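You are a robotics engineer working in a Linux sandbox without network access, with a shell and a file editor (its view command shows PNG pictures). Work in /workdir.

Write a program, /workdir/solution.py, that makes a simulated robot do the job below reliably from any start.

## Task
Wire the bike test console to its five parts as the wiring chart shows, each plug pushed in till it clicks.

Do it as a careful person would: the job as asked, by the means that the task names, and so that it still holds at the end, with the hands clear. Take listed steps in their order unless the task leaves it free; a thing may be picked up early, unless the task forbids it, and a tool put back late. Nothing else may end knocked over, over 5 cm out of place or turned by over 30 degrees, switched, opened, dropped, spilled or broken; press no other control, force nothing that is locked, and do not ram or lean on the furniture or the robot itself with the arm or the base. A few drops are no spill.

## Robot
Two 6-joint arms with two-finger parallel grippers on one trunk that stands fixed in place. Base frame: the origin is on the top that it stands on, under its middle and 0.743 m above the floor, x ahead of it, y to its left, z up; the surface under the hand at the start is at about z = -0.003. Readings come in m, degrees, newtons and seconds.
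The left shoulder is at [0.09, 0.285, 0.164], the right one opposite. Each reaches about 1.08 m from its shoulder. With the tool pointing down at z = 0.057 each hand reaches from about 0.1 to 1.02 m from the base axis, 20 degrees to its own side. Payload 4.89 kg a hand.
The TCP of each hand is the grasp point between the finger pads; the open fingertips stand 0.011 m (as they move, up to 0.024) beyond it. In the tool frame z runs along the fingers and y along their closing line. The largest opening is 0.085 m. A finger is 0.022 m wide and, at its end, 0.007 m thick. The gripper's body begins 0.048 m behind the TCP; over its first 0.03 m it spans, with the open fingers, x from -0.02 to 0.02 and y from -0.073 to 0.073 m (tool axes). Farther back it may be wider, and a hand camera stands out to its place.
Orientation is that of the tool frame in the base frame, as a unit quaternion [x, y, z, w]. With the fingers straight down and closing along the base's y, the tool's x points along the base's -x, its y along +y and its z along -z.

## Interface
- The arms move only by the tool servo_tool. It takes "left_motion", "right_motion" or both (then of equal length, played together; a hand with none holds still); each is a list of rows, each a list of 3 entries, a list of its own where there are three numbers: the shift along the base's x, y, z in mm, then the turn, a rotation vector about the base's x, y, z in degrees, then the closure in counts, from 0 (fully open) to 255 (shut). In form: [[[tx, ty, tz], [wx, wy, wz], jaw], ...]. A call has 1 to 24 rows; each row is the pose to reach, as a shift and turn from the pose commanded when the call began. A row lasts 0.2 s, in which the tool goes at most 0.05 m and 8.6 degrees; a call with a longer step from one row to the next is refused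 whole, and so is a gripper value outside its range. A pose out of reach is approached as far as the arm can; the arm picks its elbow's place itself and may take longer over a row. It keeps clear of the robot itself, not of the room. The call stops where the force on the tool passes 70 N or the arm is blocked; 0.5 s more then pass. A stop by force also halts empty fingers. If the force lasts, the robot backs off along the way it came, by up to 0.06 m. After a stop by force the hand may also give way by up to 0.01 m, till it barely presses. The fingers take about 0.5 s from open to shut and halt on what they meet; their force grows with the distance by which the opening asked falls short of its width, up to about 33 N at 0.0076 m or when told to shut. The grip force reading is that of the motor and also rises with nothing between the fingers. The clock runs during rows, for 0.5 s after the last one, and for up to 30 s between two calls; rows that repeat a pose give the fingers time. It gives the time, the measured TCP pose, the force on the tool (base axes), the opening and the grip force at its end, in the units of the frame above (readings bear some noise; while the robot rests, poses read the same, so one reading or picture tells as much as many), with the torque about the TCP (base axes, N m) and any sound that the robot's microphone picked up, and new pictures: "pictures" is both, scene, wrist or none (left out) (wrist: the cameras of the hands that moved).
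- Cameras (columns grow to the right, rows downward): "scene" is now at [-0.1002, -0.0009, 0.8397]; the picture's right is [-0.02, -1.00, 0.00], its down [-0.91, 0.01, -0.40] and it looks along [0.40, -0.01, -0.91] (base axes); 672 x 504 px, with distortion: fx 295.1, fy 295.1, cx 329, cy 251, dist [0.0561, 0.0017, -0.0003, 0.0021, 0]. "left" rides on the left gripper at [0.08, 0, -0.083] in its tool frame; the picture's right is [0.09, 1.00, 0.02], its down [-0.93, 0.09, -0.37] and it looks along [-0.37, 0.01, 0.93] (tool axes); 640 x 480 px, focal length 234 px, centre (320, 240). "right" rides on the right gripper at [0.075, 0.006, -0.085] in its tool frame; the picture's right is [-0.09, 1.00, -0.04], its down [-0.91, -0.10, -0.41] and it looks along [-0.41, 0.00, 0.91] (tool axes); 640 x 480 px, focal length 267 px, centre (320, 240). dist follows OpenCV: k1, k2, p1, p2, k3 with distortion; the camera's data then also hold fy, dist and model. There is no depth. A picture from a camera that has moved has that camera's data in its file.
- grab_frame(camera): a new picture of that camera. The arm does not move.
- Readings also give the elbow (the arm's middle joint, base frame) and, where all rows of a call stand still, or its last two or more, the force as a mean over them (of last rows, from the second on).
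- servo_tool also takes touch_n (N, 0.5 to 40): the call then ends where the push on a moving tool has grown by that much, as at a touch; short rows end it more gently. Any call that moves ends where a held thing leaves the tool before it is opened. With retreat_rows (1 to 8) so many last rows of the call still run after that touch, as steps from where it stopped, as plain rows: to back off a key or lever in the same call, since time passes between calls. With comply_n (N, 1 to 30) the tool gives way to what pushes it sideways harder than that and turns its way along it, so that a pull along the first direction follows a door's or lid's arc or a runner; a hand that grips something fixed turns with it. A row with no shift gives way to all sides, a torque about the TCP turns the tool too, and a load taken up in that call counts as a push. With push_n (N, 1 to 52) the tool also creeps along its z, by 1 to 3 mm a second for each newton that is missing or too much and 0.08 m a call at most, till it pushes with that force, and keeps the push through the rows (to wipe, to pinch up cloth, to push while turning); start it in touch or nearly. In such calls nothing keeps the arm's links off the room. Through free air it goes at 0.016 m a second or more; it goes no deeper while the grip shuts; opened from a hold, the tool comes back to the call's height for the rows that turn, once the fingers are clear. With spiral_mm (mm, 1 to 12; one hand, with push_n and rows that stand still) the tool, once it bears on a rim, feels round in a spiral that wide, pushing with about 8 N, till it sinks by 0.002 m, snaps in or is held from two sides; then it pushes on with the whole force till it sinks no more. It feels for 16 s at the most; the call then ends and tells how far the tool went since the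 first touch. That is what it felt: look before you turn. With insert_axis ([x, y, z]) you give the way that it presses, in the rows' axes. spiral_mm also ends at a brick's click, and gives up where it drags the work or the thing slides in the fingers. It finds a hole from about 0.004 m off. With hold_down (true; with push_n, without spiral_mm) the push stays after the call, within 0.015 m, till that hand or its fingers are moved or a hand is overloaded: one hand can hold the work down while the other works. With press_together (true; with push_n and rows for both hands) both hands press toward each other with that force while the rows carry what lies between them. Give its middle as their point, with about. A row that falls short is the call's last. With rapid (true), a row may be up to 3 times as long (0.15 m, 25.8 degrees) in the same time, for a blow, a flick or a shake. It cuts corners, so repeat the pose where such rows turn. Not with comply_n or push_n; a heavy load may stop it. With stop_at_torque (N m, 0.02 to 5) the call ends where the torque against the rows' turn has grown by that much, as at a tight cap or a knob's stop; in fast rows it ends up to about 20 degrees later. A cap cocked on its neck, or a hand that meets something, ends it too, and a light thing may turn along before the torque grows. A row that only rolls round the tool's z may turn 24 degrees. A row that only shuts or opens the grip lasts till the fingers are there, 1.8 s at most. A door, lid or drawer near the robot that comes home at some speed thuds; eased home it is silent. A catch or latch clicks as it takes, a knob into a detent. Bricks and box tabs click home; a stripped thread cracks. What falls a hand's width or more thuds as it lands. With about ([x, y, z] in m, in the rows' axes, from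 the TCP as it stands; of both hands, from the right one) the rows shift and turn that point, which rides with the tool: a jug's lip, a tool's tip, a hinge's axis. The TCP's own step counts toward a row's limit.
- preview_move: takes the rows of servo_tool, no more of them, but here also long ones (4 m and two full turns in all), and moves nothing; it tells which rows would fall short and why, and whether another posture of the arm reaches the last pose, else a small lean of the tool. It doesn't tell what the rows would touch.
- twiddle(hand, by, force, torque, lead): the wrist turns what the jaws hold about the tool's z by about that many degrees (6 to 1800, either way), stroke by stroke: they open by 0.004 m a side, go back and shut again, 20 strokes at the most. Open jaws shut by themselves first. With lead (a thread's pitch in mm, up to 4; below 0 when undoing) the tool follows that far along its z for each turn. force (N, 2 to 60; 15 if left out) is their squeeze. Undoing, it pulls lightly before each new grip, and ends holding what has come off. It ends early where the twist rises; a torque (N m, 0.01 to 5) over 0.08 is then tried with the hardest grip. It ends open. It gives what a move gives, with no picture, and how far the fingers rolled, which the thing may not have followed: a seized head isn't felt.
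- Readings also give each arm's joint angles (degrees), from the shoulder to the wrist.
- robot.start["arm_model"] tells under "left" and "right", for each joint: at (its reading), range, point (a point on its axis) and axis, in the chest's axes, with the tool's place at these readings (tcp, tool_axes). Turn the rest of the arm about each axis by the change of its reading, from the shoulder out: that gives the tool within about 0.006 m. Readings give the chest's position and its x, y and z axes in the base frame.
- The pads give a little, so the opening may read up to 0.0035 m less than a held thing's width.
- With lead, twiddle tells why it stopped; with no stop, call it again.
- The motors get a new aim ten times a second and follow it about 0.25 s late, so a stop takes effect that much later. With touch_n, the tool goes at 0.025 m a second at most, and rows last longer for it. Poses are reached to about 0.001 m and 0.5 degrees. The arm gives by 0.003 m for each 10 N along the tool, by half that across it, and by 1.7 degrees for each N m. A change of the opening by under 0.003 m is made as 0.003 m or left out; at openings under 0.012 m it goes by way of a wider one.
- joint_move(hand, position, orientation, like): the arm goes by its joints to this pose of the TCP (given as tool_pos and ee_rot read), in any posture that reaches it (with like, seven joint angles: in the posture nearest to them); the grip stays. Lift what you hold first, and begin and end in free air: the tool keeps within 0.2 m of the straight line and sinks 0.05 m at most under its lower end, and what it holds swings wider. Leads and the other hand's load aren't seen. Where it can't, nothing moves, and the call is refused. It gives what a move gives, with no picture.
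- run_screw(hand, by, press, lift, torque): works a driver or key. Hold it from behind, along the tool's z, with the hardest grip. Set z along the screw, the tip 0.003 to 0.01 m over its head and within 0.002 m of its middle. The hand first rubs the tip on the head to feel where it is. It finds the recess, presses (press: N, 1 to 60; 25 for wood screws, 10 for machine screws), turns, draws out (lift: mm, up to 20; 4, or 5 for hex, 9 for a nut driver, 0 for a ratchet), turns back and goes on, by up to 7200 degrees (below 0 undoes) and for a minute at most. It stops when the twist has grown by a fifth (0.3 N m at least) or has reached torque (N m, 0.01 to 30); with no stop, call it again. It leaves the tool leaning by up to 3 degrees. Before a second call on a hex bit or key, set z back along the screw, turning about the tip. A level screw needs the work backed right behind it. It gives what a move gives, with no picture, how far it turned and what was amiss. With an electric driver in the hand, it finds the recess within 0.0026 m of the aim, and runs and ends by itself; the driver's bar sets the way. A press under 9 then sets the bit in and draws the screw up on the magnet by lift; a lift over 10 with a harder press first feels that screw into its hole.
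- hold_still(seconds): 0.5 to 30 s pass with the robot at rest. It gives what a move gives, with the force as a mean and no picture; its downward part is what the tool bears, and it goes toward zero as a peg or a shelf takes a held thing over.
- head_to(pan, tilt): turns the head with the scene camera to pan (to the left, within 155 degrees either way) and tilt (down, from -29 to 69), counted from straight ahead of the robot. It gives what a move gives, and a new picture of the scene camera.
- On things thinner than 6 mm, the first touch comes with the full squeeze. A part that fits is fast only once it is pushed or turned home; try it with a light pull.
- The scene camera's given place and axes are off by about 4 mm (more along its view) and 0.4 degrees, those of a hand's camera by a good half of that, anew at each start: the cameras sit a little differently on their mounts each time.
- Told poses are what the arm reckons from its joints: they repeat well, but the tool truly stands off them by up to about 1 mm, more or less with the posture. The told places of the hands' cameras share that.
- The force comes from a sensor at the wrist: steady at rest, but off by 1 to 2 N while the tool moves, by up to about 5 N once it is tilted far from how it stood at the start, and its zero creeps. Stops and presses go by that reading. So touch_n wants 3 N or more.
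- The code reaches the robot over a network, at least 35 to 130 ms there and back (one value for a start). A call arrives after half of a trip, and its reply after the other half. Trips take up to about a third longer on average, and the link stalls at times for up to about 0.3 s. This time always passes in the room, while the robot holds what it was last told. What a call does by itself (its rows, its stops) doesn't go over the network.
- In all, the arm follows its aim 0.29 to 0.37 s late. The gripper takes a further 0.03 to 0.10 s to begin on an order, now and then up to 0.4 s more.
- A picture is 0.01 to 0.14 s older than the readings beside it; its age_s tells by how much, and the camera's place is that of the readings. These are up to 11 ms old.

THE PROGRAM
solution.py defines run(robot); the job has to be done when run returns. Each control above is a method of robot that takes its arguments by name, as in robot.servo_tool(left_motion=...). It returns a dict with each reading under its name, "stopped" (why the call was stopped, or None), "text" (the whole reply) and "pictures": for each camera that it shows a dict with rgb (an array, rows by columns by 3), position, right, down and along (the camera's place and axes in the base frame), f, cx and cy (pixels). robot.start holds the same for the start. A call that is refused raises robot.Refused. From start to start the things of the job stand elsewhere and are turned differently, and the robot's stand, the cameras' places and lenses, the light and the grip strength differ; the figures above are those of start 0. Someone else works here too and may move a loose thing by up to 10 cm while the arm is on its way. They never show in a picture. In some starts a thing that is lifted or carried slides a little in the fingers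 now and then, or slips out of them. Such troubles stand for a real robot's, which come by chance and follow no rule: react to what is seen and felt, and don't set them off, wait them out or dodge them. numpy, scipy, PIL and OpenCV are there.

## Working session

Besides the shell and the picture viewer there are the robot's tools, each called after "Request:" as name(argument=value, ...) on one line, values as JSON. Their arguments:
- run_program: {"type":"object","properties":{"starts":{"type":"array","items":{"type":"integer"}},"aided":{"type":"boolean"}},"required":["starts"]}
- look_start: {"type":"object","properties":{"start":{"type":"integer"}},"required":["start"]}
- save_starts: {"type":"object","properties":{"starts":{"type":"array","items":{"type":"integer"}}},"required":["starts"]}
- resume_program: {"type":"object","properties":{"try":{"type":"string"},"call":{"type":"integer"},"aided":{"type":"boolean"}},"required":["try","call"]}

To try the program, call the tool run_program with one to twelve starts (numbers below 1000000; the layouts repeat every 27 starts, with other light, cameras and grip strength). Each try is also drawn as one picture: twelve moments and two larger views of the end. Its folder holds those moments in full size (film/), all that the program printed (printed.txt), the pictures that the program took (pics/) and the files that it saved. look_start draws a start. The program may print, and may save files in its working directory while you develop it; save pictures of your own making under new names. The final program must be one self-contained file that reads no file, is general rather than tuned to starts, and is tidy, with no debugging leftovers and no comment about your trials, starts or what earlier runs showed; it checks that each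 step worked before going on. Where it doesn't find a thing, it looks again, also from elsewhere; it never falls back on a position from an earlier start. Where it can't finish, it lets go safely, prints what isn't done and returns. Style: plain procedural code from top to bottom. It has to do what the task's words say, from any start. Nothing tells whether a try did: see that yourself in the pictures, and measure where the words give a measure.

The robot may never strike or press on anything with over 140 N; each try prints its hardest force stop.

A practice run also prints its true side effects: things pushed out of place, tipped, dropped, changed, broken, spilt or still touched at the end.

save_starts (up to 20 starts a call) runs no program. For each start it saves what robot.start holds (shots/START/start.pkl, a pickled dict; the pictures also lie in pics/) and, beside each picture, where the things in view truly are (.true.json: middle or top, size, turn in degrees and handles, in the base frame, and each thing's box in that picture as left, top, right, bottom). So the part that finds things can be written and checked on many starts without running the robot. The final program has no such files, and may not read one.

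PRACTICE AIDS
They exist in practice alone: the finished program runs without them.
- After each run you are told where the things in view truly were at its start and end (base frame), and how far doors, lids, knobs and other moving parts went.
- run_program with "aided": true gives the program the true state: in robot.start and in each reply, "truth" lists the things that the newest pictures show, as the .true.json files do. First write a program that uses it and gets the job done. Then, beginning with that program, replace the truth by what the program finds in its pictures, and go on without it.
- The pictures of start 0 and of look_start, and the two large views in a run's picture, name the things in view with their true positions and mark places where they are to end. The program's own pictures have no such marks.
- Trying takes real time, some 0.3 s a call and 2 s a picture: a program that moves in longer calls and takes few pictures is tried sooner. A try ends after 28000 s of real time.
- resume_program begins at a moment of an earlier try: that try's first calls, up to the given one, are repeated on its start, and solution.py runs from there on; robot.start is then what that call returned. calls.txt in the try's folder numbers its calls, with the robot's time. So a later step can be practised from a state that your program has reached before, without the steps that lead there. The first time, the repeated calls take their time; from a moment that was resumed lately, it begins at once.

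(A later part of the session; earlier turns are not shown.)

```bash
cd /workdir && cat parts/70_run.py && cat parts/10_geom.py parts/20_cam.py
```

```text
# ---------------------------------------------------------------- the order of the work

def open_sockets(job, colour):
    """The sockets that a lead has yet to be plugged into, from left to right."""
    sockets = [i for i in range(10) if job["colours"][i] == colour and i not in job["seated"]]
    return sorted(sockets, key=lambda i: -job["places"][i])


def opposed(job, first, second):
    """Whether two leads go to opposite ends of the rail. Such leads are too short to be hooked into each other."""
    return np.prod([job["places"][job["colours"].index(colour) + 5] for colour in (first, second)]) < 0


def setbacks(job, colour, place):
    return sum(past == colour and distance(there, place) < 0.02 for past, there in job["setbacks"])


def overview(job):
    """The head camera's map of the table, with where each lead lies and where its loose plugs seem to be."""
    view = make_view(job["robot"].grab_frame(camera="scene")["pictures"]["scene"])
    ground = table_map(job, view, on_rail(job, -0.17, 0, HEIGHT / 2)[:3], (0.25, 0.6), 2 * MM)
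    ground["spots"] = {colour: plug_spots(ground, colour, job["scale"])
                       for colour in KINDS if open_sockets(job, colour)}
    ground["leads"] = {}
    for colour, cover in ground["cover"].items():
        rims = ndimage.binary_dilation(ground["cover"]["red"] + ground["cover"]["yellow"] > 0.3, iterations=2)
        labels, _ = ndimage.label((cover > 0.3) & ~(rims & (colour == "white")), np.ones((3, 3)))
        ground["leads"][colour] = (np.bincount(labels.ravel()) > 40)[labels] & (labels > 0)
    return ground


def lead_curve(first, second):
    """Roughly how a cord lies between two ends (behind, left): as half an ellipse toward the robot."""
    second = first + (second - first) * min(1, 0.9 * CORD / (distance(first, second) + MM))
    depth = np.sqrt(max(0.05 ** 2, 2 * (CORD / np.pi) ** 2 - distance(first, second) ** 2 / 4))
    turns = np.linspace(0, np.pi, 40)[:, None]
    return (first + second) / 2 + (first - second) / 2 * np.cos(turns) - [depth, 0] * np.sin(turns)


def rate_step(job, loose, colour, pose, socket):
    """A step that takes a loose plug to a socket, with the trouble that it would meet and make."""
    ground, sockets = job["overview"], open_sockets(job, colour)
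    begun = [job["colours"][i] for i in job["seated"]]
    reach = ndimage.binary_dilation(ground["leads"][colour], iterations=3)
    rivals = [other for other, lead in ground["leads"].items() if opposed(job, colour, other) and (reach & lead).any()]
    fingers = placed(pose, [[x * MM, y * MM, 0] for x in range(-14, 9, 3) for y in range(-16, 17, 2)])
    cost = 0.7 * any(on_map(ground, lead * 1.0, fingers).max() > 0.5
                     for other, lead in ground["leads"].items() if other != colour)
    cost += 8 * any(len(open_sockets(job, other)) == 1 and colour not in begun[begun.index(other):] for other in rivals)
    ends = np.array([[-0.04, job["places"][i]] for i in (socket, (socket + 5) % 10)])
    curves, draw = [], False
    if len(sockets) == 1 or any(open_sockets(job, other) for other in rivals):
        curves.append((lead_curve(*ends), True))
    if len(sockets) == 2:
        mates = [local(job["rail"], there[:3])[:2] for other, there in loose if other == colour and there is not pose]
        mate = mates[0] if mates else ends[1]
        middle = local(job["rail"], np.vstack([ground["points"][reach], pose[:3]]).mean(0))[:2]
        side = np.linalg.det([mate - middle, local(job["rail"], pose[:3])[:2] - middle])
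        twisted = not mates or socket != sockets[int(side < 0)] or (ends[0, 1] - mate[1]) * side < 0
        draw = twisted or any(other in begun for other in rivals)
        cost += 2 * twisted + draw * (0.5 if socket >= 5 else 30) + 3 * (not mates)
        curves.append((lead_curve(ends[0], np.array([-0.13, ends[1, 1]]) if draw else mate - [0.024, 0]), False))
    for other, there in loose:
        point, burdens = local(job["rail"], there[:3])[:2], [0]
        for curve, final in curves if other != colour else ():
            near = np.linalg.norm(curve - point, axis=1).min()
            curve = curve[curve[:, 1].argsort()]
            inside = point[0] > np.interp(point[1], curve[:, 1], curve[:, 0], left=1, right=1)
            hooked = final * opposed(job, colour, other) * (10 if other in begun else 1.5)
            burdens.append(np.clip(2 - near / 0.02, 0, 1) * (1.5 if final else 0.8) + inside * (0.4 * final + hooked))
        cost += max(burdens)
    return {"cost": cost, "colour": colour, "pose": pose, "socket": socket, "draw": draw}


def next_step(job):
    """Looks over the table and picks the plug to do next; where one isn't seen, a place to look for it."""
    job["overview"] = overview(job)
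    spots = job["overview"]["spots"]
    loose = [(colour, pose) for colour in spots for _, pose in spots[colour][:len(open_sockets(job, colour))]]
    steps = [rate_step(job, loose, colour, pose, socket)
             for colour, pose in loose for socket in open_sockets(job, colour)]
    for colour in spots:
        sockets = open_sockets(job, colour)
        known = min([step["cost"] for step in steps if step["colour"] == colour], default=0)
        places = [(13 - score, pose) for score, pose in spots[colour][len(sockets):]]
        places += [(15, on_rail(job, behind, left, HEIGHT / 2)) for behind in (-0.07, -0.19) for left in (0, 0.3, -0.3)]
        steps += [{"cost": known + cost, "colour": colour, "pose": pose, "socket": max(sockets),
                   "draw": len(sockets) == 2} for cost, pose in places]
    return min(steps, key=lambda step: step["cost"] + setbacks(job, step["colour"], step["pose"]) ** 2)


def pick_hand(job, step):
    """The hand that can take a plug to its socket, else one that can at least shift it."""
    middle = (step["pose"][1] + on_rail(job, 0, job["places"][step["socket"]], 0)[1]) / 2
    hands = sorted(job["sockets"], key=lambda hand: -SIDE[hand] * middle,
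                   reverse=setbacks(job, step["colour"], step["pose"]) % 3 == 2)
    holds = {hand: body_hold(job, hand, step) for hand in hands}
    for hand in hands:
        if plugging_plan(job, hand, step, holds[hand], step):
            return hand
    return next((hand for hand in hands if in_reach(job, hand, [grip_pose(job, hand, holds[hand], 0)])), hands[0])


def work_on(job, hand, step):
    """Plugs in the plug of a step, or lays it free if it can't be taken as it lies. Tells whether it is in."""
    colour, place = step["colour"], step["pose"]
    if not sight_socket(job, hand, step["socket"]):
        return False
    for _ in range(3):
        ground = look_down(job, hand, place)
        plugs = [plug for plug in ground["plugs"] if plug["colour"] == colour]
        if not plugs:
            return False
        plug = min(plugs, key=lambda plug: distance(plug["pose"], place) - 0.03 * plug["share"])
        if distance(plug["pose"], place) < 0.04:
            break
        place = plug["pose"]
    look_aside(job, hand, ground, plug)
    for socket in open_sockets(job, colour):
        if np.linalg.norm(placed(plug["pose"], [BODY / 2 + 4 * MM, 0, 0]) - job["sockets"][hand][socket]) < 9 * MM:
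            job["seated"][socket], job["popped"] = 0.0, True
            return True
    tries = setbacks(job, colour, place)
    hold = plugging_hold(job, hand, ground, plug, 5 + 25 * min(tries, 2))
    flat = dict(plug, pose=plug["pose"] * [1, 1, 1, 1, 0, 0])
    plan = plugging_plan(job, hand, plug if hold else flat, hold or body_hold(job, hand, flat), step)
    if hold and plan and tries % 3 != 2 and (tries > 2 or not plug["pinned"]):
        return pick_up(job, hand, plug, hold, plan["lean"]) and deliver(job, hand, step, plan["roll"])
    goal = None if plan else on_rail(job, -0.11, job["places"][step["socket"]] / 2, 0)[:3]
    shift_plug(job, hand, ground, plug, goal, tries)
    return False


def wire_up(job):
    for hand in HANDS:
        park(job, hand)
    if not find_rig(job):
        return
    for hand in HANDS:
        prepare(job, hand)
    for _ in range(60 if job["sockets"] else 0):
        if len(job["seated"]) < 10:
            in_the_way = [hand for hand in job["sockets"] if not park(job, hand)]
            step = next_step(job)
            hand, colour = in_the_way[0] if in_the_way else pick_hand(job, step), step["colour"]
            plugged = work_on(job, hand, step)
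            park(job, hand)
            job["setbacks"].append((colour, step["pose"]))
            stalled = len(open_sockets(job, colour)) == 1 and [past for past, _ in job["setbacks"]].count(colour) >= 5
            if stalled and not plugged:
                redo_lead(job, colour)
            if stalled or plugged:
                job["setbacks"] = [setback for setback in job["setbacks"] if setback[0] != colour]
        if job["popped"] or len(job["seated"]) == 10:
            check_seats(job)
            job["checks"] += len(job["seated"]) == 10
            if len(job["seated"]) == 10 and (not job["loose"] or job["checks"] >= 3):
                return


def run(robot):
    job = {"robot": robot, "reply": robot.start, "gap": dict.fromkeys(HANDS, WIDE), "mount": {}, "surveys": {},
           "sockets": {}, "sighted": {}, "table": {}, "places": SOCKET_PLACES.copy(), "colours": None, "walls": [],
           "seated": {}, "loose": [], "setbacks": [], "pinched": [], "held": None, "popped": False, "checks": 0,
           "rail": np.zeros(6)}
    job["aim"] = {hand: measured(job, hand) for hand in HANDS}
    try:
        wire_up(job)
    except robot.Refused as refusal:
        print("The robot refused a move:", refusal)
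        if job["held"]:
            put_down(job, job["held"]["hand"])
        for hand in HANDS:
            let_go(job, hand, max(job["gap"][hand], 25 * MM))
    if job["colours"] is None:
        print("Not done: the rail and its chart were not found, so nothing is wired.")
        return
    missing = [socket for socket in range(10) if socket not in job["seated"] or socket in job["loose"]]
    for socket in missing:
        where = "its part" if socket >= 5 else "the console"
        print(f"Not done: the {job['colours'][socket]} lead is not home in {where}.")
    if not missing:
        print("All ten plugs clicked and are seen in their sockets.")
"""Wires the bike test console to its five parts.

The head camera finds the rail, reads the chart and spots the plugs. The hand cameras measure sockets and plugs.
Each plug is then taken by its sides, carried to its socket and pushed in till it clicks.
"""
import re

import cv2
import numpy as np
from scipy import ndimage
from scipy.optimize import least_squares
from scipy.spatial.transform import Rotation

MM = 0.001
DEG = np.pi / 180
UP = np.array([0.0, 0.0, 1.0])
HANDS = ("left", "right")
SIDE = {"left": 1, "right": -1}

# The gripper
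FINGERS_DOWN = np.diag([-1.0, 1.0, -1.0])
PAD_HALF, PAD_THICK, OPEN_TIP, SHUT_TIP = 11 * MM, 7.5 * MM, 10.7 * MM, 24 * MM
BACKING_THICK, BACKING_FROM, WIDE = 14 * MM, 6 * MM, 85 * MM
GAPS, COUNTS = np.array([0, 11.2, 18.4, 28.5, 35.2, 52.5, 85]) * MM, [255, 220, 200, 170, 150, 100, 0]

# The leads
KINDS = {"red": "jack", "blue": "jack", "yellow": "jack", "green": "block", "white": "barrel"}
HUES = {"red": (28, 32, 0.9), "yellow": (82, 29, 0.85), "green": (155, 42, 0.55), "blue": (240, 42, 0.55)}
BODY, HEIGHT, CORD = 28.6 * MM, 13.5 * MM, 0.36
LYING, HANGING = 4.5 * MM, 30 * MM
SHAPES = {"jack": {"width": 13.5 * MM, "nose": 14.4 * MM}, "barrel": {"width": 13.5 * MM, "nose": 9.9 * MM},
          "block": {"width": 16.5 * MM, "nose": 13.4 * MM}}

# The rig: sockets 0 to 4 are the console's ports in the order of the chart's rows, 5 to 9 those of their parts
SOCKET_KINDS = ["jack", "jack", "jack", "block", "barrel"] * 2
SOCKET_PLACES = np.array([0.083, 0.0415, 0, -0.0415, -0.083, 0.33, 0.21, -0.19, -0.28, -0.375])
PORT_PITCH, SOCKET_HEIGHT = 42 * MM, 41.2 * MM
PROUD = 2.6 * MM
CLICK = "snap|click"

# An empty hand is brisk; with a lead it is slow and stops at a light tug; down to the table it is slower still
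BRISK = 45 * MM
GENTLY = {"pace": 5 * MM, "touch_n": 5}
SOFTLY = {"pace": 2 * MM, "touch_n": 4}


# ---------------------------------------------------------------- geometry

def heading(yaw):
    """The level unit vectors ahead and to the left for a yaw."""
    return np.array([np.cos(yaw), np.sin(yaw), 0.0]), np.array([-np.sin(yaw), np.cos(yaw), 0.0])


def attitude(yaw, pitch=0.0, roll=0.0):
    """The axes (ahead, left, up) of a body that is turned, rolled and pitched nose up."""
    return Rotation.from_euler("ZXY", [yaw, roll, -pitch]).as_matrix()


def wrap(angle):
    return (angle + np.pi) % (2 * np.pi) - np.pi


def placed(pose, points):
    """Points of a body in the base frame. A pose is [x, y, z, yaw, pitch, roll]; a hand's pitch is called lean."""
    return pose[:3] + np.asarray(points) @ attitude(*pose[3:]).T


def local(pose, points):
    return (np.asarray(points) - pose[:3]) @ attitude(*pose[3:])


def nudged(pose, ahead=0.0, left=0.0, up=0.0):
    return np.r_[pose[:3] + attitude(pose[3]) @ [ahead, left, up], pose[3:]]


def tool_axes(pose):
    return attitude(*pose[3:]) @ FINGERS_DOWN


def distance(first, second):
    return np.linalg.norm(first[:2] - second[:2])


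# ---------------------------------------------------------------- arms

def measured(job, hand, near_yaw=0.0):
    axes = Rotation.from_quat(job["reply"][hand + "_ee_rot"]).as_matrix()
    yaw, roll, pitch = Rotation.from_matrix(axes @ FINGERS_DOWN).as_euler("ZXY")
    return np.r_[job["reply"][hand + "_tool_pos"], near_yaw + wrap(yaw - near_yaw), -pitch, roll]


def force(job, hand):
    return np.array(job["reply"][hand + "_contact_force"])


def finger_gap(job, hand):
    return job["reply"][hand + "_finger_gap"]


def heard(job, sound):
    return bool(re.search(f"heard:.*({sound})", job["reply"]["text"]))


def path_through(start, poses, pace, turn=7.5 * DEG):
    path = []
    for pose in poses:
        change = pose - start
        count = int(np.ceil(max(0.5, np.linalg.norm(change[:3]) / pace, np.linalg.norm(change[3:]) / turn)))
        path += [start + change * (i + 1) / count for i in range(count)]
        start = pose
    return path


def motion(job, hand, path):
    start = job["aim"][hand]
    jaw = int(round(np.interp(job["gap"][hand], GAPS, COUNTS)))
    turns = [Rotation.from_matrix(tool_axes(pose) @ tool_axes(start).T).as_rotvec(degrees=True) for pose in path]
    return {hand + "_motion": [[((pose[:3] - start[:3]) / MM).tolist(), turn.tolist(), jaw]
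                               for pose, turn in zip(path, turns)]}


def arm_joints(job, hand, path):
    """Where the elbow and the three wrist joints stand as a hand goes along a path from where it is."""
    model = job["robot"].start["arm_model"][hand]
    angles, places = (np.array(job["reply"][hand + "_joint angles"]) - model["at"]) * DEG, []
    for pose in np.repeat(path, 3, axis=0):
        turn, shift, points, axes = np.eye(3), np.array(job["robot"].start["chest position"]), [], []
        turns = Rotation.from_rotvec(angles[:, None] * model["axis"]).as_matrix()
        for joint_turn, point, axis in zip(turns, model["point"], model["axis"]):
            points.append(turn @ point + shift)
            axes.append(turn @ axis)
            turn = turn @ joint_turn
            shift = points[-1] - turn @ point
        tcp = turn @ model["tcp"] + shift
        askew = Rotation.from_matrix(tool_axes(pose) @ model["tool_axes"] @ turn.T).as_rotvec()
        change = np.linalg.lstsq(np.c_[np.cross(axes, tcp - points), axes].T, np.r_[pose[:3] - tcp, askew], 0.01)[0]
        angles += np.clip(change, -0.5, 0.5)
        places.append(points[3:])
    return np.array(places[2::3])


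def arm_room(job, hand, path):
    """For each pose of a path, how much room the arm has to the side walls, the chart, the rig and the table."""
    if not job["walls"]:
        return np.ones(len(path))
    behind, left, height = np.moveaxis(local(job["rail"], arm_joints(job, hand, path)), -1, 0)
    walls = np.minimum(job["walls"][0] - left, job["walls"][1] + left) - [0.05, 0.06, 0.06, 0.1]
    chart = np.max([0.01 + 0.4 * height - behind, np.abs(left) - 0.35, height - 0.48], 0)
    rig = np.maximum(-0.045 - behind, height - 0.23) + [0, 0, 0, 1]
    return np.min([walls, chart, rig, 0.2 - behind, height - 0.08], (0, 2))


def passable(job, hand, path):
    """How many poses of a path an arm can follow before it runs short of room."""
    room = arm_room(job, hand, [job["aim"][hand]] + path)
    return np.argmin(np.r_[room[1:] > min(-0.01, room[0] - 0.002), False])


def move(job, hand, poses, pace=BRISK, look=False, pressing=False, **options):
    """Moves a hand through poses, pace being the way for each row. Tells whether it got there."""
    path = path_through(job["aim"][hand], poses, pace)
    free = passable(job, hand, path)
    whole, path = free == len(path), path[:free] or [job["aim"][hand]]
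    path += path[-1:] * look
    while path:
        part, path = path[:24], path[24:]
        pictures = "wrist" if look and not path else "none"
        job["reply"] = job["robot"].servo_tool(**motion(job, hand, part), pictures=pictures, **options)
        job["popped"] |= heard(job, "pop")
        now = measured(job, hand, part[-1][3])
        off = np.linalg.norm(now[:3] - part[-1][:3]) + 0.04 * np.linalg.norm(now[3:] - part[-1][3:])
        failed = job["reply"]["stopped"] or (off > 8 * MM and not pressing)
        job["aim"][hand] = now if failed or (off > 2 * MM and pictures == "wrist" and not pressing) else part[-1]
        if failed:
            return False
    return whole


def set_gap(job, hand, gap):
    job["gap"][hand] = gap
    move(job, hand, [job["aim"][hand]], pressing=True)


def in_reach(job, hand, poses):
    path = poses[:1] + path_through(poses[0], poses[1:], 0.08, 60 * DEG)
    if arm_room(job, hand, path_through(job["aim"][hand], poses[:1], 0.15, 40 * DEG) + path)[-len(path):].min() < 0:
        return False
    return not job["robot"].preview_move(**motion(job, hand, path[:24])).get(hand + " hand would fall short")


def hand_points(gap):
    """Points all over a hand (ahead, left, up): pads, links, body, the box before it and the camera behind it."""
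    half = gap / 2 / MM
    boxes = [(-11, 11, half + 8, -23, 15), (-17, 17, half + 30, 17, 48), (-20, 20, 70, 48, 100),
             (-37, 37, 30, 100, 250), (33, 57, 20, 85, 125), (-100, -40, 35, 82, 125)]
    grids = [np.meshgrid(np.linspace(back, front, 4), np.linspace(-side, side, 7), np.linspace(low, high, 5))
             for back, front, side, low, high in boxes]
    return np.vstack([np.stack(grid, -1).reshape(-1, 3) for grid in grids]) * MM


def clear_of_rig(job, poses, gap, margin=3 * MM):
    """Whether a hand at these poses keeps off the rail, what stands on it, the seated plugs and the chart."""
    points = hand_points(gap)
    behind, left, height = local(job["rail"], np.vstack([placed(pose, points) for pose in poses])).T
    blocks = [(-0.011, 0, 0.45, 0.016), (0, 0, 0.11, 0.072), (0.085, 0, 0.3, 0.2), (0.14, 0, 0.3, 0.45)]
    blocks += [(0.015 + 0.009 * i, 0, 0.1, 0.105 + 0.011 * i) for i in range(6)]
    blocks += [(0, place, 0.038, 0.072) for place in job["places"][5:]]
    blocks += [(0.02, place, 0.018, 0.175) for place in job["places"][5:7]]
    blocks += [(0.008, place, 0.04, 0.127) for place in job["places"][7:]]
    blocks += [(-0.045, job["places"][socket], 0.008, 0.049) for socket in job["seated"]]
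    return not any(((behind > front - margin) & (np.abs(left - middle) < half + margin) & (height < top + margin)).any()
                   for front, middle, half, top in blocks)


def at_least(pose, z):
    return np.r_[pose[:2], max(pose[2], z), pose[3:]]


def flights(job, hand, pose, heights):
    """Ways for an empty hand to a pose that are clear of the rig: straight ones first, then roundabout ones."""
    start, gap = job["aim"][hand], max(job["gap"][hand], finger_gap(job, hand))
    past_other_hand = min(start[1] * SIDE[hand], pose[1] * SIDE[hand]) < -0.05 and max(start[2], pose[2]) > 0.4
    for stops in [[]] * (not past_other_hand) + [[(0.38, 0.05)], [(0.3, -0.04)], [(0.39, 0.33), (0.39, 0.15)]]:
        for height in heights:
            ends = [at_least(end, job["rail"][2] + height) for end in (start, pose)]
            between = [np.r_[x, y * SIDE[hand], np.min(ends, 0)[2], np.mean(ends, 0)[3:]] for x, y in stops]
            if not job["walls"] or clear_of_rig(job, path_through(ends[0], between + ends[1:], 15 * MM), gap, 0.01):
                yield [ends[0], *between, ends[1], pose]
    yield [at_least(start, 0.24), at_least(pose, 0.24), pose]


def fly(job, hand, pose, look=False, heights=(0, 0.12, 0.17, 0.23)):
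    """Takes an empty hand to a pose, or as near to it as its arm has room to go."""
    options = []
    for way in flights(job, hand, pose, heights):
        path = [job["aim"][hand]] + path_through(job["aim"][hand], way, BRISK)
        options.append((np.linalg.norm((path[passable(job, hand, path[1:])] - pose)[:3]), way))
        if options[-1][0] < 1e-6:
            break
    return move(job, hand, min(options, key=lambda option: option[0])[1], look=look)


def park(job, hand):
    """Takes a hand up, out of the head camera's view and the other arm's way. Tells whether it is there."""
    rest = np.array([0.3, 0.18 * SIDE[hand], 0.62, 0, 0, 0])
    return np.allclose(job["aim"][hand], rest) or any(fly(job, hand, rest, heights=(first, 0.12, 0.07))
                                                      for first in (0.2, 0.1, 0.3))


# ---------------------------------------------------------------- cameras

def make_view(picture):
    axes = np.array([picture["right"], picture["down"], picture["along"]], float).T
    return {"rgb": np.asarray(picture["rgb"], np.float32), "position": np.array(picture["position"], float),
            "axes": Rotation.from_matrix(axes).as_matrix(),
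            "focal": np.array([picture["f"], picture.get("fy", picture["f"])], float),
            "centre": np.array([picture["cx"], picture["cy"]], float) - 0.5,
            "dist": np.array(picture.get("dist", np.zeros(5)), float)}


def project(view, points):
    """Pixels at which a view shows points."""
    seen = (np.asarray(points) - view["position"]) @ view["axes"]
    depth = np.maximum(seen[..., 2], 1e-3)
    x, y = np.clip(seen[..., 0] / depth, -2, 2), np.clip(seen[..., 1] / depth, -2, 2)
    if view["dist"].any():
        k1, k2, p1, p2, k3 = view["dist"]
        r2 = np.minimum(x * x + y * y, 3.0)
        bulge = 1 + r2 * (k1 + r2 * (k2 + r2 * k3))
        x, y = (x * bulge + 2 * p1 * x * y + p2 * (r2 + 2 * x * x),
                y * bulge + 2 * p2 * x * y + p1 * (r2 + 2 * y * y))
    return np.stack([x, y], -1) * view["focal"] + view["centre"]


def in_view(view, pixels, margin=2):
    height, width = view["rgb"].shape[:2]
    return ((pixels > margin) & (pixels < np.array([width, height]) - 1 - margin)).all(-1)


def sample(image, pixels):
    """An image's values at a grid of pixels."""
    pixels = pixels.astype(np.float32)
    return cv2.remap(image, pixels[..., 0], pixels[..., 1], cv2.INTER_LINEAR, borderMode=cv2.BORDER_REPLICATE)


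def pad_outline(gap):
    """Points on the dark edges of both open pads in the tool frame, with each edge's direction and outward side."""
    rows = []
    for side in (1, -1):
        inner, back = side * gap / 2, side * (gap / 2 + 1.3 * MM)
        rows += [[-PAD_HALF, inner, OPEN_TIP - z, 0, 0, 1, -1, 0, 0] for z in np.linspace(4, 28, 12) * MM]
        rows += [[PAD_HALF, back, OPEN_TIP - z, 0, 0, 1, 1, 0, 0] for z in np.linspace(4, 34, 12) * MM]
        rows += [[x, inner, OPEN_TIP, 1, 0, 0, 0, 0, 1] for x in np.linspace(-8, 8, 12) * MM]
    return np.split(np.array(rows), 3, axis=1)


def shifted(view, error):
    return dict(view, position=view["position"] + error[:3],
                axes=Rotation.from_rotvec(error[3:]).as_matrix() @ view["axes"])


def edge_normals(view, points, tangents, outward):
    pixels = project(view, points)
    normals = (project(view, points + 1e-4 * tangents) - pixels)[:, ::-1] * [1, -1]
    normals /= np.linalg.norm(normals, axis=1, keepdims=True) + 1e-12
    away = project(view, points + 1e-4 * outward) - pixels
    return pixels, normals * np.sign((normals * away).sum(1, keepdims=True))


def mount_error(view, gap):
    """How far a hand camera sits off its told place, from a view of its own open pads (all in the tool frame).

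    Also returns the share of the pads' outline that fits."""
    bright = view["rgb"].max(2)
    level = np.log(cv2.GaussianBlur(bright, (0, 0), 0.7) + 5)
    points, tangents, outward = pad_outline(gap)
    _, normals = edge_normals(view, points, tangents, outward)
    shifts = np.stack(np.meshgrid(*[np.arange(-9, 9.1, 0.75) * MM] * 3), -1).reshape(-1, 1, 3)
    pixels = project(view, points - shifts)
    steps = sample(level, pixels + 1.2 * normals) - sample(level, pixels - 1.2 * normals)
    error = np.r_[shifts[np.tanh(steps / 0.4).mean(1).argmax(), 0], 0, 0, 0]
    offsets = np.arange(-2.5, 2.6, 0.25)
    for _ in range(2):
        pixels, normals = edge_normals(shifted(view, error), points, tangents, outward)
        rise = np.diff(sample(bright, pixels[:, None] + offsets[:, None] * normals[:, None]), axis=1)
        rise = np.clip(rise - 0.3 * rise.max(1, keepdims=True), 0, None) + 1e-9
        edge = pixels + normals * (rise @ (offsets[1:] - 0.125) / rise.sum(1))[:, None]

        def misfit(guess):
            across = ((project(shifted(view, guess), points) - edge) * normals).sum(1)
            return np.r_[across / 0.3, guess[:3] / (3 * MM), guess[3:] / (0.15 * DEG)]

        error = least_squares(misfit, error, loss="cauchy", x_scale=MM).x
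    return error, np.mean(np.abs(misfit(error)[:-6]) < 2)


def seen_from(view, origin, axes):
    """A view, told in another frame."""
    return dict(view, position=(view["position"] - origin) @ axes, axes=axes.T @ view["axes"])


def hand_view(job, hand):
    """What a hand's camera sees now, with the error of its mount taken out."""
    if hand not in (job["reply"].get("pictures") or {}):
        job["reply"] = dict(job["reply"], pictures=job["robot"].grab_frame(camera=hand)["pictures"])
    view = make_view(job["reply"]["pictures"][hand])
    view["table"] = np.median(view["rgb"][:140:4, 120:-120:4], (0, 1))
    return shifted(view, (job["mount"][hand].reshape(2, 3) @ tool_axes(measured(job, hand)).T).ravel())


def calibrate(job, hand):
    """Finds how a hand's camera sits on its mount, with the table as the pads' backdrop."""
    job["gap"][hand], fits = WIDE, []
    for left, yaw in ((0.1, 0), (0.0, 60), (-0.05, -60)):
        fly(job, hand, on_rail(job, -0.17, left * SIDE[hand], 0.085, yaw * DEG), look=True)
        pose = measured(job, hand)
        fits.append(mount_error(seen_from(hand_view(job, hand), pose[:3], tool_axes(pose)), finger_gap(job, hand)))
        if fits[-1][1] > 0.7:
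            break
    job["mount"][hand], share = max(fits, key=lambda fit: fit[1])
    return share > 0.45
```

```bash
cd /workdir && cat parts/50_plan.py parts/41_fit.py parts/42_find.py
```

```text
# ---------------------------------------------------------------- planning holds and ways

def clutter(job, ground, plug):
    """For each cell of a map, how high the things there stand, leaving out one plug."""
    points, heights = ground["points"], np.zeros(ground["seen"].shape)
    along, aside, _ = np.moveaxis(local(plug["pose"][:4], points), -1, 0)
    half = plug_size(job, plug["colour"], "width") / 2
    body = (along > -20 * MM) & (along < 24 * MM) & (np.abs(aside) < 3 * MM)
    outline = np.zeros(ground["view"]["rgb"].shape[:2], np.uint8)
    for solid in plug_solids(KINDS[plug["colour"]], job["scale"]):
        corners = project(ground["view"], placed(plug["pose"], solid))
        cv2.fillConvexPoly(outline, cv2.convexHull(np.rint(corners).astype(np.int32)), 1)
    itself = sample(cv2.dilate(outline, np.ones((5, 5))), project(ground["view"], points)) > 0
    itself |= (along > -16 * MM) & (along < 32 * MM) & (np.abs(aside) < half + 1.5 * MM)
    for colour, cover in ground["cover"].items():
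        level = np.full(heights.shape, LYING)
        for socket in job["seated"]:
            if job["colours"][socket] == colour:
                level[np.linalg.norm(points - on_rail(job, 0, job["places"][socket], 0)[:3], axis=2) < 0.19] = HANGING
        on_top = (cover > 0.5) & body & ((along < 12 * MM) | (colour != "white"))
        if colour != plug["colour"] and on_top.sum() > 12:
            level[np.hypot(along, aside) < 0.05], heights[on_top] = HANGING, HEIGHT
        heights = np.maximum(heights, level * ndimage.binary_opening((cover > 0.5) & ~itself, np.ones((2, 2))))
    for other in ground["plugs"]:
        if other is not plug:
            along, aside, _ = np.moveaxis(local(other["pose"], points), -1, 0)
            width, nose = plug_size(job, other["colour"], "width"), plug_size(job, other["colour"], "nose")
            slim = 6 * MM if KINDS[other["colour"]] == "block" else 3 * MM
            heights[(along > -24 * MM) & (along < BODY / 2 + nose) &
                    (np.abs(aside) < np.where(np.abs(along) < BODY / 2, width / 2, slim))] = HEIGHT
    return heights


def without_cord(ground, heights, plug, steps):
    """The heights, leaving out so many steps of a plug's own cord."""
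    line = np.zeros(heights.shape, np.uint8)
    cells = np.rint((plug["trail"][:steps, :3] - ground["corner"]) @ ground["axes"]).astype(np.int32)
    cv2.polylines(line, [cells], False, 1, 11)
    return heights * ((line == 0) | (ground["cover"][plug["colour"]] < 0.3))


def crowding(ground, heights, hold, margin):
    """How much stands in the way of a hold's open fingers. Cords give way, so they count far less than plugs."""
    high = heights > hold["tips"]
    along, aside, _ = np.abs(local(hold["at"], ground["points"][high])).T
    solid = heights[high] == HEIGHT
    thick = np.where(solid & (HEIGHT > hold["tips"] + BACKING_FROM), BACKING_THICK, PAD_THICK)
    room = np.maximum(along - PAD_HALF - 0.15 * hold["width"], aside - hold["gap"] / 2 - thick)
    return np.where(solid, 30, 1)[room < margin].sum()


def body_hold(job, hand, plug, along=-3.5 * MM, tips=MM, play=6 * MM):
    """A hold of a plug by its sides: where, how wide it is there, the opening and the fingertips' height."""
    width = plug_size(job, plug["colour"], "width")
    at = placed(plug["pose"], [along, 0, 0])
    raised = at[2] - job["table"][hand] - HEIGHT * job["scale"] / 2
    return {"at": np.r_[at, plug["pose"][3], 0, 0], "width": width, "tips": max(tips, raised - 6 * MM), "step": 0,
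            "gap": width + play + 4 * MM * abs(np.sin(2 * plug["pose"][5])), "raised": max(raised, 0), "roll": 0.0}


def cant(plug):
    """How far a plug with a flat nose lies rolled off its face; round noses go in any way up."""
    return plug["pose"][5] * (KINDS[plug["colour"]] == "block")


def plugging_hold(job, hand, ground, plug, bearable):
    """The hold in which a plug can be pushed home, or None if it is too crowded for the fingers."""
    heights = clutter(job, ground, plug)
    behind, left, _ = local(job["rail"], placed(plug["pose"], [BODY / 2, 0, 0]))
    level = -35 * DEG < plug["pose"][4] < 20 * DEG and abs(cant(plug)) < 35 * DEG
    if (behind > -18 * MM and abs(left) < 0.44) or not level:
        return None
    holds = [body_hold(job, hand, plug, along * MM, tips * MM, play * MM)
             for tips, play in ((1, 11), (1, 6), (4.6, 6)) for along in (-3.5, -8)]
    hold = min(holds, key=lambda hold: crowding(ground, heights, hold, 0.5 * MM))
    return hold if crowding(ground, heights, hold, 0.5 * MM) <= bearable else None


def shifting_holds(job, hand, ground, plug, heights):
    """Holds on a plug or on its cord, each with a cost that grows as the room for the fingers shrinks."""
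    holds = [dict(body_hold(job, hand, plug, along * MM, tips * MM), cost=(0.6 * abs(along) + tips) * MM)
             for along in (0, -6, 6, -12, 12, -17, 17) for tips in (1, 5.5)]
    trail, bare = plug["trail"], without_cord(ground, heights, plug, None)
    for i in range(4, min(len(trail) - 2, 40)):
        chord = trail[i - 2] - trail[i + 2]
        bend = max(0, abs(chord[3]) - 30 * DEG)
        at = np.r_[np.mean(trail[i - 2:i + 3], 0)[:3], np.arctan2(chord[1], chord[0]), 0, 0]
        holds.append({"at": at, "width": 3.5 * MM, "gap": 14 * MM, "tips": 0.5 * MM, "step": i, "raised": 0,
                      "cost": (12 + i) * MM + 0.1 * abs(cant(plug)) + 3 * holds[0]["raised"] + 0.05 * bend ** 2})
    for hold in holds:
        hold["cost"] += 0.005 * crowding(ground, bare if hold["step"] else heights, hold, 1.5 * MM) ** 0.7
        hold["cost"] += 0.25 * (plug["pinned"] > 0 and hold["step"] < plug["pinned"] + 3)
    return holds


def place_costs(job, ground, taken, points, colour):
    """How ill places on a map suit a plug: for want of room, near the rail or the robot, or at its cord's end."""
    room = on_map(ground, ndimage.distance_transform_edt(ground["seen"] & ~taken) * ground["step"], points)
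    cost = (10 * np.clip(0.034 - room, 0, None) + 8 * np.clip(local(job["rail"], points)[:, 0] + 0.07, 0, None)
            + 3 * np.clip(0.22 - points[:, 0], 0, None))
    for socket in job["seated"]:
        if job["colours"][socket] == colour:
            away = np.linalg.norm(points - on_rail(job, -0.04, job["places"][socket], 0)[:3], axis=1)
            cost += 3 * np.clip(away - CORD + 0.04, 0, None)
    return cost


def shifts(job, hand, ground, plug, least, goal):
    """Ways to lay a plug free, some way off and toward a goal if one is given: (cost, hold, where the hold ends).

    Held at or near its body the plug swings round a point of its cord; held farther back it is drawn along it."""
    heights, pose, trail = clutter(job, ground, plug), np.r_[plug["pose"][:4], 0, 0], plug["trail"]
    others = without_cord(ground, heights, plug, 30)
    near_high = ndimage.distance_transform_edt(others < HANGING) * ground["step"]
    grid = ground["points"][::6, ::6].reshape(-1, 3)
    points = np.vstack([trail[:, :3], grid[np.linalg.norm(grid - pose[:3], axis=1) < 0.13]])
    way = np.linalg.norm((points - pose[:3])[:, :2], axis=1)
    costs = place_costs(job, ground, others > 0, points, plug["colour"]) + 0.7 * way + 5 * np.clip(least - way, 0, None)
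    if goal is not None:
        costs += 1.5 * np.linalg.norm(points - goal, axis=1)
    pivot = trail[:25][-1, :3]
    spokes, spoke = (points - pivot) @ [1, 1j, 0], (pose[:3] - pivot) @ [1, 1j, 0]
    swings = np.clip(np.angle(spokes / spoke), -45 * DEG, 45 * DEG)
    steps, found = np.arange(len(points)), []
    for hold in shifting_holds(job, hand, ground, plug, heights):
        if hold["step"] < 8:
            arms = (hold["at"][:3] - pose[:3]) @ [1, 1j, 0] * np.exp(1j * swings)
            ends = np.c_[points + np.c_[arms.real, arms.imag, 0 * way], hold["at"][3] + swings]
            cost = costs + 0.5 * np.clip(abs(spoke) - np.abs(spokes), 0, None)
        else:
            pulls = (steps * 5 * MM + 0.03)[:, None] * heading(hold["at"][3])[0]
            ends = np.c_[hold["at"][:3] - pulls, hold["at"][3] + 0 * way]
            cost = costs + (steps >= min(len(trail), 16 + plug["pinned"])) + 3 * np.clip(0.2 - ends[:, 0], 0, None)
        for start, end, width in ((hold["at"][:3], ends[:, :3], 12 * MM), (pose[:3], points, 7 * MM)):
            passing = on_map(ground, near_high, start + np.linspace(0.1, 1, 12)[:, None, None] * (end - start))
            cost = cost + 12 * np.clip(min(width, on_map(ground, near_high, [start])[0]) - passing.min(0), 0, None)
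        for _ in range(3):
            best = cost.argmin()
            found.append((cost[best] + hold["cost"], hold, np.r_[ends[best], 0, 0]))
            cost[np.linalg.norm(points - points[best], axis=1) < 0.025] += 1
    return sorted(found, key=lambda shift: shift[0])


def grip_pose(job, hand, hold, lean, roll=0.0, turn=0.0):
    """The hand's pose for a hold; its lowest corner is as high over the table as the hold asks."""
    yaw = job["rail"][3] + wrap(hold["at"][3] + turn - job["rail"][3])
    ahead, left, up = attitude(yaw, lean, roll).T
    low = SHUT_TIP * up[2] + PAD_HALF * abs(ahead[2]) + (hold["gap"] / 2 + PAD_THICK) * abs(left[2])
    rise = job["table"][hand] + hold["tips"] + low - hold["at"][2]
    return np.r_[hold["at"][:3] + up * rise / up[2], yaw, lean, roll]


def plugging_grip(job, hand, plug, hold, lean):
    """The hand's pose for a hold on a plug, at a lean to it. The fingers square up a small cant as they shut."""
    roll = cant(plug) - np.clip(cant(plug), -15 * DEG, 15 * DEG)
    return grip_pose(job, hand, hold, lean + plug["pose"][4], roll + hold["roll"])


def pose_with(point, place, yaw, lean, roll=0.0):
    """The pose that brings a point of the hand to a place."""
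    return np.r_[place - attitude(yaw, lean, roll) @ point, yaw, lean, roll]


def carrying_way(job, hand, start, end):
    """A low way for a held plug from above one pose to above another, clear of the rig and in reach, or None."""
    for height in (0.088, 0.14):
        ends = [at_least(pose, job["table"][hand] + height) for pose in (start, end)]
        for lane in (0, 0.07, 0.1, 0.14):
            backs = [pose - np.r_[heading(job["rail"][3])[0], 0, 0, 0] * max(0, local(job["rail"], pose[:3])[0] + lane)
                     for pose in ends]
            way = [ends[0], *backs, ends[1]] if lane else ends
            if clear_of_rig(job, path_through(way[0], way[1:], 15 * MM), 20 * MM):
                if in_reach(job, hand, way):
                    return way
                break
    return None


def plugging_way(job, hand, start, end, step):
    """The way to a socket. To draw a lead out from among the others, it goes past the rail's end first."""
    if not step["draw"]:
        return carrying_way(job, hand, start, end)
    side = np.sign(job["places"][step["socket"]])
    for behind, left, yaw in ((-0.13, 0.48, 50), (-0.08, 0.46, 40), (-0.13, 0.43, 50), (-0.08, 0.41, 30)):
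        far = on_rail(job, behind, left * side, 0.088, yaw * side * DEG, start[4])
        out = carrying_way(job, hand, start, far)
        back = out and carrying_way(job, hand, far, end)
        if back:
            return out + back
    return None


def plugging_plan(job, hand, plug, hold, step):
    """The lean and roll at the socket with which a hand can both take a plug and push it home, or None."""
    rolls = (0,) if KINDS[plug["colour"]] == "block" else (0, 25, -25)
    for roll in np.array(rolls) * DEG:
        for lean in np.array([8, 15, 3]) * DEG:
            grip = plugging_grip(job, hand, plug, hold, lean)
            front = local(grip, placed(plug["pose"], [BODY * job["scale"] / 2, 0, 0]))
            home = pose_with(front, job["sockets"][hand][step["socket"]], job["rail"][3], lean, roll)
            before = nudged(home, ahead=-32 * MM)
            if (clear_of_rig(job, [grip, home], hold["gap"]) and in_reach(job, hand, [nudged(grip, up=0.05), grip])
                    and in_reach(job, hand, [before, home]) and plugging_way(job, hand, grip, before, step)):
                return {"lean": lean, "roll": roll}
    return None


def plug_solids(kind, scale):
    """The corners of a plug's body, strain relief and first bit of cord, about the body's middle."""
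    body = []
    for x, inset in ((-BODY / 2, 1.3 * MM), (2 * MM - BODY / 2, 0), (BODY / 2 - MM, 0), (BODY / 2, MM)):
        y, z = SHAPES[kind]["width"] / 2 + 0.3 * MM - inset, HEIGHT / 2 - inset
        body += [[x, i * (y - cut), j * (z - 2 * MM + cut)] for i in (1, -1) for j in (1, -1) for cut in (0, 2 * MM)]
    turns = np.arange(12) * np.pi / 6
    rings = [np.c_[np.full(12, -BODY / 2 - x * MM), radius * MM * np.cos(turns), radius * MM * np.sin(turns)]
             for x, radius in ((0, 4.5), (9, 2.9), (7, 2.6), (20, 5))]
    return [np.array(body) * scale, np.vstack(rings[:2]) * scale, np.vstack(rings[2:]) * scale]


def plug_outline(view, pose, solids):
    """Points (in the plug's frame) on the outline that a view has of a plug, with their normals in the picture."""
    flat = [project(view, placed(pose, solid)).astype(np.float32) for solid in solids]
    hulls = [cv2.convexHull(corners, returnPoints=False).ravel() for corners in flat]
    points, normals = [], []
    for k in (0, 1):
        ring, solid = flat[k][hulls[k]], solids[k][hulls[k]]
        sides = np.roll(ring, -1, 0) - ring
        lengths = np.linalg.norm(sides, axis=1) + 1e-9
        ends = np.cumsum(lengths)
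        for at in (np.arange((64, 24)[k]) + 0.5) * ends[-1] / (64, 24)[k]:
            i = np.searchsorted(ends, at)
            part = 1 - (ends[i] - at) / lengths[i]
            pixel = (ring[i] + part * sides[i]).tolist()
            if all(cv2.pointPolygonTest(flat[m][hulls[m]], pixel, True) < (-1, -1, 0)[m] for m in range(3) if m != k):
                points.append(solid[i] + part * (solid[(i + 1) % len(ring)] - solid[i]))
                normals.append(sides[i, ::-1] * [1, -1] / lengths[i])
    return np.array(points), np.array(normals)


def plug_edges(view, colour, pose, solids, reach):
    """Where a plug's colour really ends near its outline: the points, normals and edges, and the outline's count."""
    points, normals = plug_outline(view, pose, solids)
    pixels = project(view, placed(pose, points))
    offsets = np.arange(-reach - 1.5, reach + 1.6, 0.25)
    rgb = sample(view["rgb"], pixels[:, None] + offsets[:, None] * normals[:, None])
    strength, cover = tint((rgb + 4) / (view["table"] + 4), colour)
    inside, outside = strength[:, :-12], strength[:, 12:]
    fall = (inside - outside) / (np.abs(inside) + np.abs(outside) + 0.25) * (cover[:, :-12] > 0.3)
    best = (fall * (1 - 0.35 * (offsets[6:-6] / reach) ** 2)).argmax(1)
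    window = best[:, None] + np.arange(12)
    slope = np.take_along_axis(-np.diff(strength, axis=1), window, 1)
    slope = np.clip(slope - 0.3 * slope.max(1, keepdims=True), 0, None) + 1e-9
    edges = pixels + normals * (((offsets[window] + 0.125) * slope).sum(1) / slope.sum(1))[:, None]
    good = (fall[np.arange(len(best)), best] > 0.2) & in_view(view, pixels)
    return points[good], normals[good], edges[good], len(points)


def fit_plug(views, colour, scale, guess, spread, prior=None):
    """Fits a plug's pose to its outline in views; spread tells how far it may lie from the prior.

    Also returns the share of the outline that fits in each view."""
    solids = plug_solids(KINDS[colour], scale)
    prior = guess if prior is None else prior
    sigma = np.array(spread) * ([MM] * 3 + [DEG] * 3)
    pose = np.array(guess, float)
    for reach in (5, 3, 2):
        found = [plug_edges(view, colour, pose, solids, reach) for view in views]

        def across(trial):
            return [((project(view, placed(trial, points)) - edges) * normals).sum(1)
                    for view, (points, normals, edges, _) in zip(views, found)]

        def misfit(trial):
            off = np.concatenate(across(trial)) / (0.25 * reach)
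            return np.r_[0.7 * np.sign(off) * np.sqrt(np.log1p(off ** 2)), (trial - prior) / sigma]

        pose = least_squares(misfit, pose, x_scale=[MM] * 3 + [3 * DEG] * 3, max_nfev=15).x
    return pose, [np.clip(1.4 - np.abs(off), 0, 1).sum() / edges[3] for off, edges in zip(across(pose), found)]


def fit_lying(job, hand, views, colour, guess):
    """Fits a plug that may lie tipped or rolled. It is taken to lie flat unless the views clearly show otherwise."""
    period = np.pi if KINDS[colour] == "block" else np.pi / 2
    rolls = np.array([0, 30, -30, 90] if KINDS[colour] == "block" else [0, 28, -28]) * DEG
    fits = [fit_plug(views, colour, job["scale"], np.r_[guess[:5], roll], (5, 5, 2, 8, 6, 20)) for roll in rolls]
    pose, shares = max(fits, key=lambda fit: sum(fit[1]) - 0.08 * abs(np.sin(fit[0][5])))
    raised = pose[2] - job["table"][hand] - HEIGHT * job["scale"] / 2
    pose[5] = (pose[5] + period / 2) % period - period / 2
    pose[4:] *= (np.abs(pose[4:]) > [4.5 * DEG, 9 * DEG]) & (raised > 0)
    return pose, shares


def plug_size(job, colour, measure):
    return SHAPES[KINDS[colour]][measure] * job["scale"]


def follow_cord(ground, colour, plug_pose):
    """Poses every 5 mm along a lead's cord, from a plug on as far as the cord can be followed."""
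    bends, curls = np.meshgrid(np.arange(-30, 31, 5) * DEG, np.arange(-20, 21, 5) * DEG, indexing="ij")
    turns = bends[..., None] + curls[..., None] * np.arange(-1, 11) / 3
    cover = cv2.GaussianBlur(ground["cover"][colour], (0, 0), 1.3)
    trail, unseen = [np.r_[placed(plug_pose, [-20 * MM, 0, 0]), plug_pose[3], 0, 0]], 0
    while len(trail) < 70 and unseen < 4:
        yaws = trail[-1][3] + turns
        probes = trail[-1][:3] - np.cumsum(np.stack([np.cos(yaws), np.sin(yaws), 0 * yaws], -1), 2) * 5 * MM / 3
        scores = on_map(ground, cover, probes).mean(2) - 0.5 * (bends ** 2 + curls ** 2)
        best = np.unravel_index(scores.argmax(), scores.shape)
        trail.append(np.r_[probes[best][2], yaws[best][1], 0, 0])
        unseen = unseen + 1 if on_map(ground, cover, probes[best])[2] < 0.25 else 0
    return np.array(trail[:len(trail) - unseen])


def pinned_at(job, ground, colour, trail):
    """How many steps along a cord a finished lead lies on it that would be dragged along with it, else 0."""
    points = trail[:17, :3]
    line = np.linspace(points, np.vstack([points[1:], points[-1]]), 5)
    covers = [on_map(ground, cover, line).max(0) for other, cover in ground["cover"].items()
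              if opposed(job, colour, other) and not open_sockets(job, other)]
    return max((step + 1 for cover in covers for step in np.flatnonzero(cover > 0.6)), default=0)


def look_from(job, hand, spot, heights, lean):
    """A view of a hand's camera from over a spot on the table, at the first height that is clear of the rig."""
    job["gap"][hand] = WIDE
    poses = [nudged(np.r_[spot[:2], job["table"][hand], job["rail"][3], lean, 0], 0.075 + 0.09 * lean, up=height)
             for height in heights]
    fly(job, hand, next((pose for pose in poses if clear_of_rig(job, [pose], WIDE, 0.012)), poses[-1]), look=True)
    return hand_view(job, hand)


def look_down(job, hand, place):
    """Maps the table round a place from above and measures the loose plugs there, with their cords."""
    centre = np.r_[place[:2], job["table"][hand] + HEIGHT * job["scale"] / 2] - 0.06 * heading(job["rail"][3])[0]
    view = look_from(job, hand, (centre + 2 * place[:3]) / 3, (0.16, 0.19, 0.23), -15 * DEG)
    ground = table_map(job, view, centre, (0.19, 0.27), MM)
    ground["plugs"] = []
    for colour in KINDS:
        for score, spot in plug_spots(ground, colour, job["scale"]) if open_sockets(job, colour) else ():
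            plug = {"colour": colour, "pose": spot, "share": 0.0, "score": score}
            for turn in (0, 15, -15, 180):
                pose, (share,) = fit_plug([view], colour, job["scale"], spot + [0, 0, 0, turn * DEG, 0, 0],
                                          (10, 10, 0.7, 15, 2, 1))
                if share > plug["share"]:
                    plug.update(pose=pose, share=share)
                if share > 0.8 or score + share < 0.8:
                    break
            if plug["share"] + score > 1.1:
                trail = follow_cord(ground, colour, plug["pose"])
                ground["plugs"].append(dict(plug, trail=trail, pinned=pinned_at(job, ground, colour, trail)))
    ground["plugs"].sort(key=lambda plug: -plug["share"] - plug["score"])
    ranks = [[other["colour"] for other in ground["plugs"][:i]].count(plug["colour"])
             for i, plug in enumerate(ground["plugs"])]
    ground["plugs"] = [plug for rank, plug in zip(ranks, ground["plugs"])
                       if rank < len(open_sockets(job, plug["colour"]))]
    return ground


def look_aside(job, hand, ground, plug):
    """Measures a plug from a second side, which tells how high it lies and how it is tipped."""
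    first, camera = plug["pose"], ground["view"]["position"]
    spots = [placed(first, [0, 0.09 * side, 0]) for side in (1, -1)]
    spot = min(spots, key=lambda spot: distance(spot, on_rail(job, -0.13, 0.9 * local(job["rail"], first[:3])[1], 0)))
    plug["views"] = [ground["view"], look_from(job, hand, spot, (0.11, 0.16, 0.19, 0.23), -15 * DEG)]
    best = 0.3 + 0.7 * plug["share"]
    for rise, pitch in ((0, 0), (5, 0), (5, 15), (5, -15), (12, 0), (12, 25), (12, -25), (22, 0)):
        guess = np.r_[first[:3] + (camera - first[:3]) * rise * MM / (camera[2] - first[2]), first[3], pitch * DEG, 0]
        pose, shares = fit_plug(plug["views"], plug["colour"], job["scale"], guess, (5, 5, 4, 8, 8, 8))
        if sum(shares) - 0.01 * rise > best and shares[1] > 0.3:
            best, plug["pose"] = sum(shares) - 0.01 * rise, pose
        if best > 1.5:
            break
    plug["pose"], _ = fit_lying(job, hand, plug["views"], plug["colour"], plug["pose"])


def seated_plug(job, hand, view, socket):
    """The plug that a view shows in a socket, with how far it stands out, or None if there is none."""
    colour = job["colours"][socket]
    home = nudged(np.r_[job["sockets"][hand][socket], job["rail"][3], 0, job["seated"][socket]],
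                  ahead=-BODY * job["scale"] / 2)
    probes = placed(home, [[[x * MM, 0, HEIGHT / 2] for x in range(-12, 12, 2)]])
    if tint((sample(view["rgb"], project(view, probes)) + 4) / (view["table"] + 4), colour)[1].mean() < 0.25:
        return None
    fits = [fit_plug([view], colour, job["scale"], nudged(home, ahead=-out * MM), (3, 3, 0.1, 0.5, 0.5, 3))
            for out in (0, 4, 8)]
    pose, (share,) = max(fits, key=lambda fit: fit[1][0] - 20 * distance(fit[0], home))
    pose = pose if share > 0.45 else home
    return {"colour": colour, "pose": pose, "out": -local(home, pose[:3])[0], "views": [view]}
```

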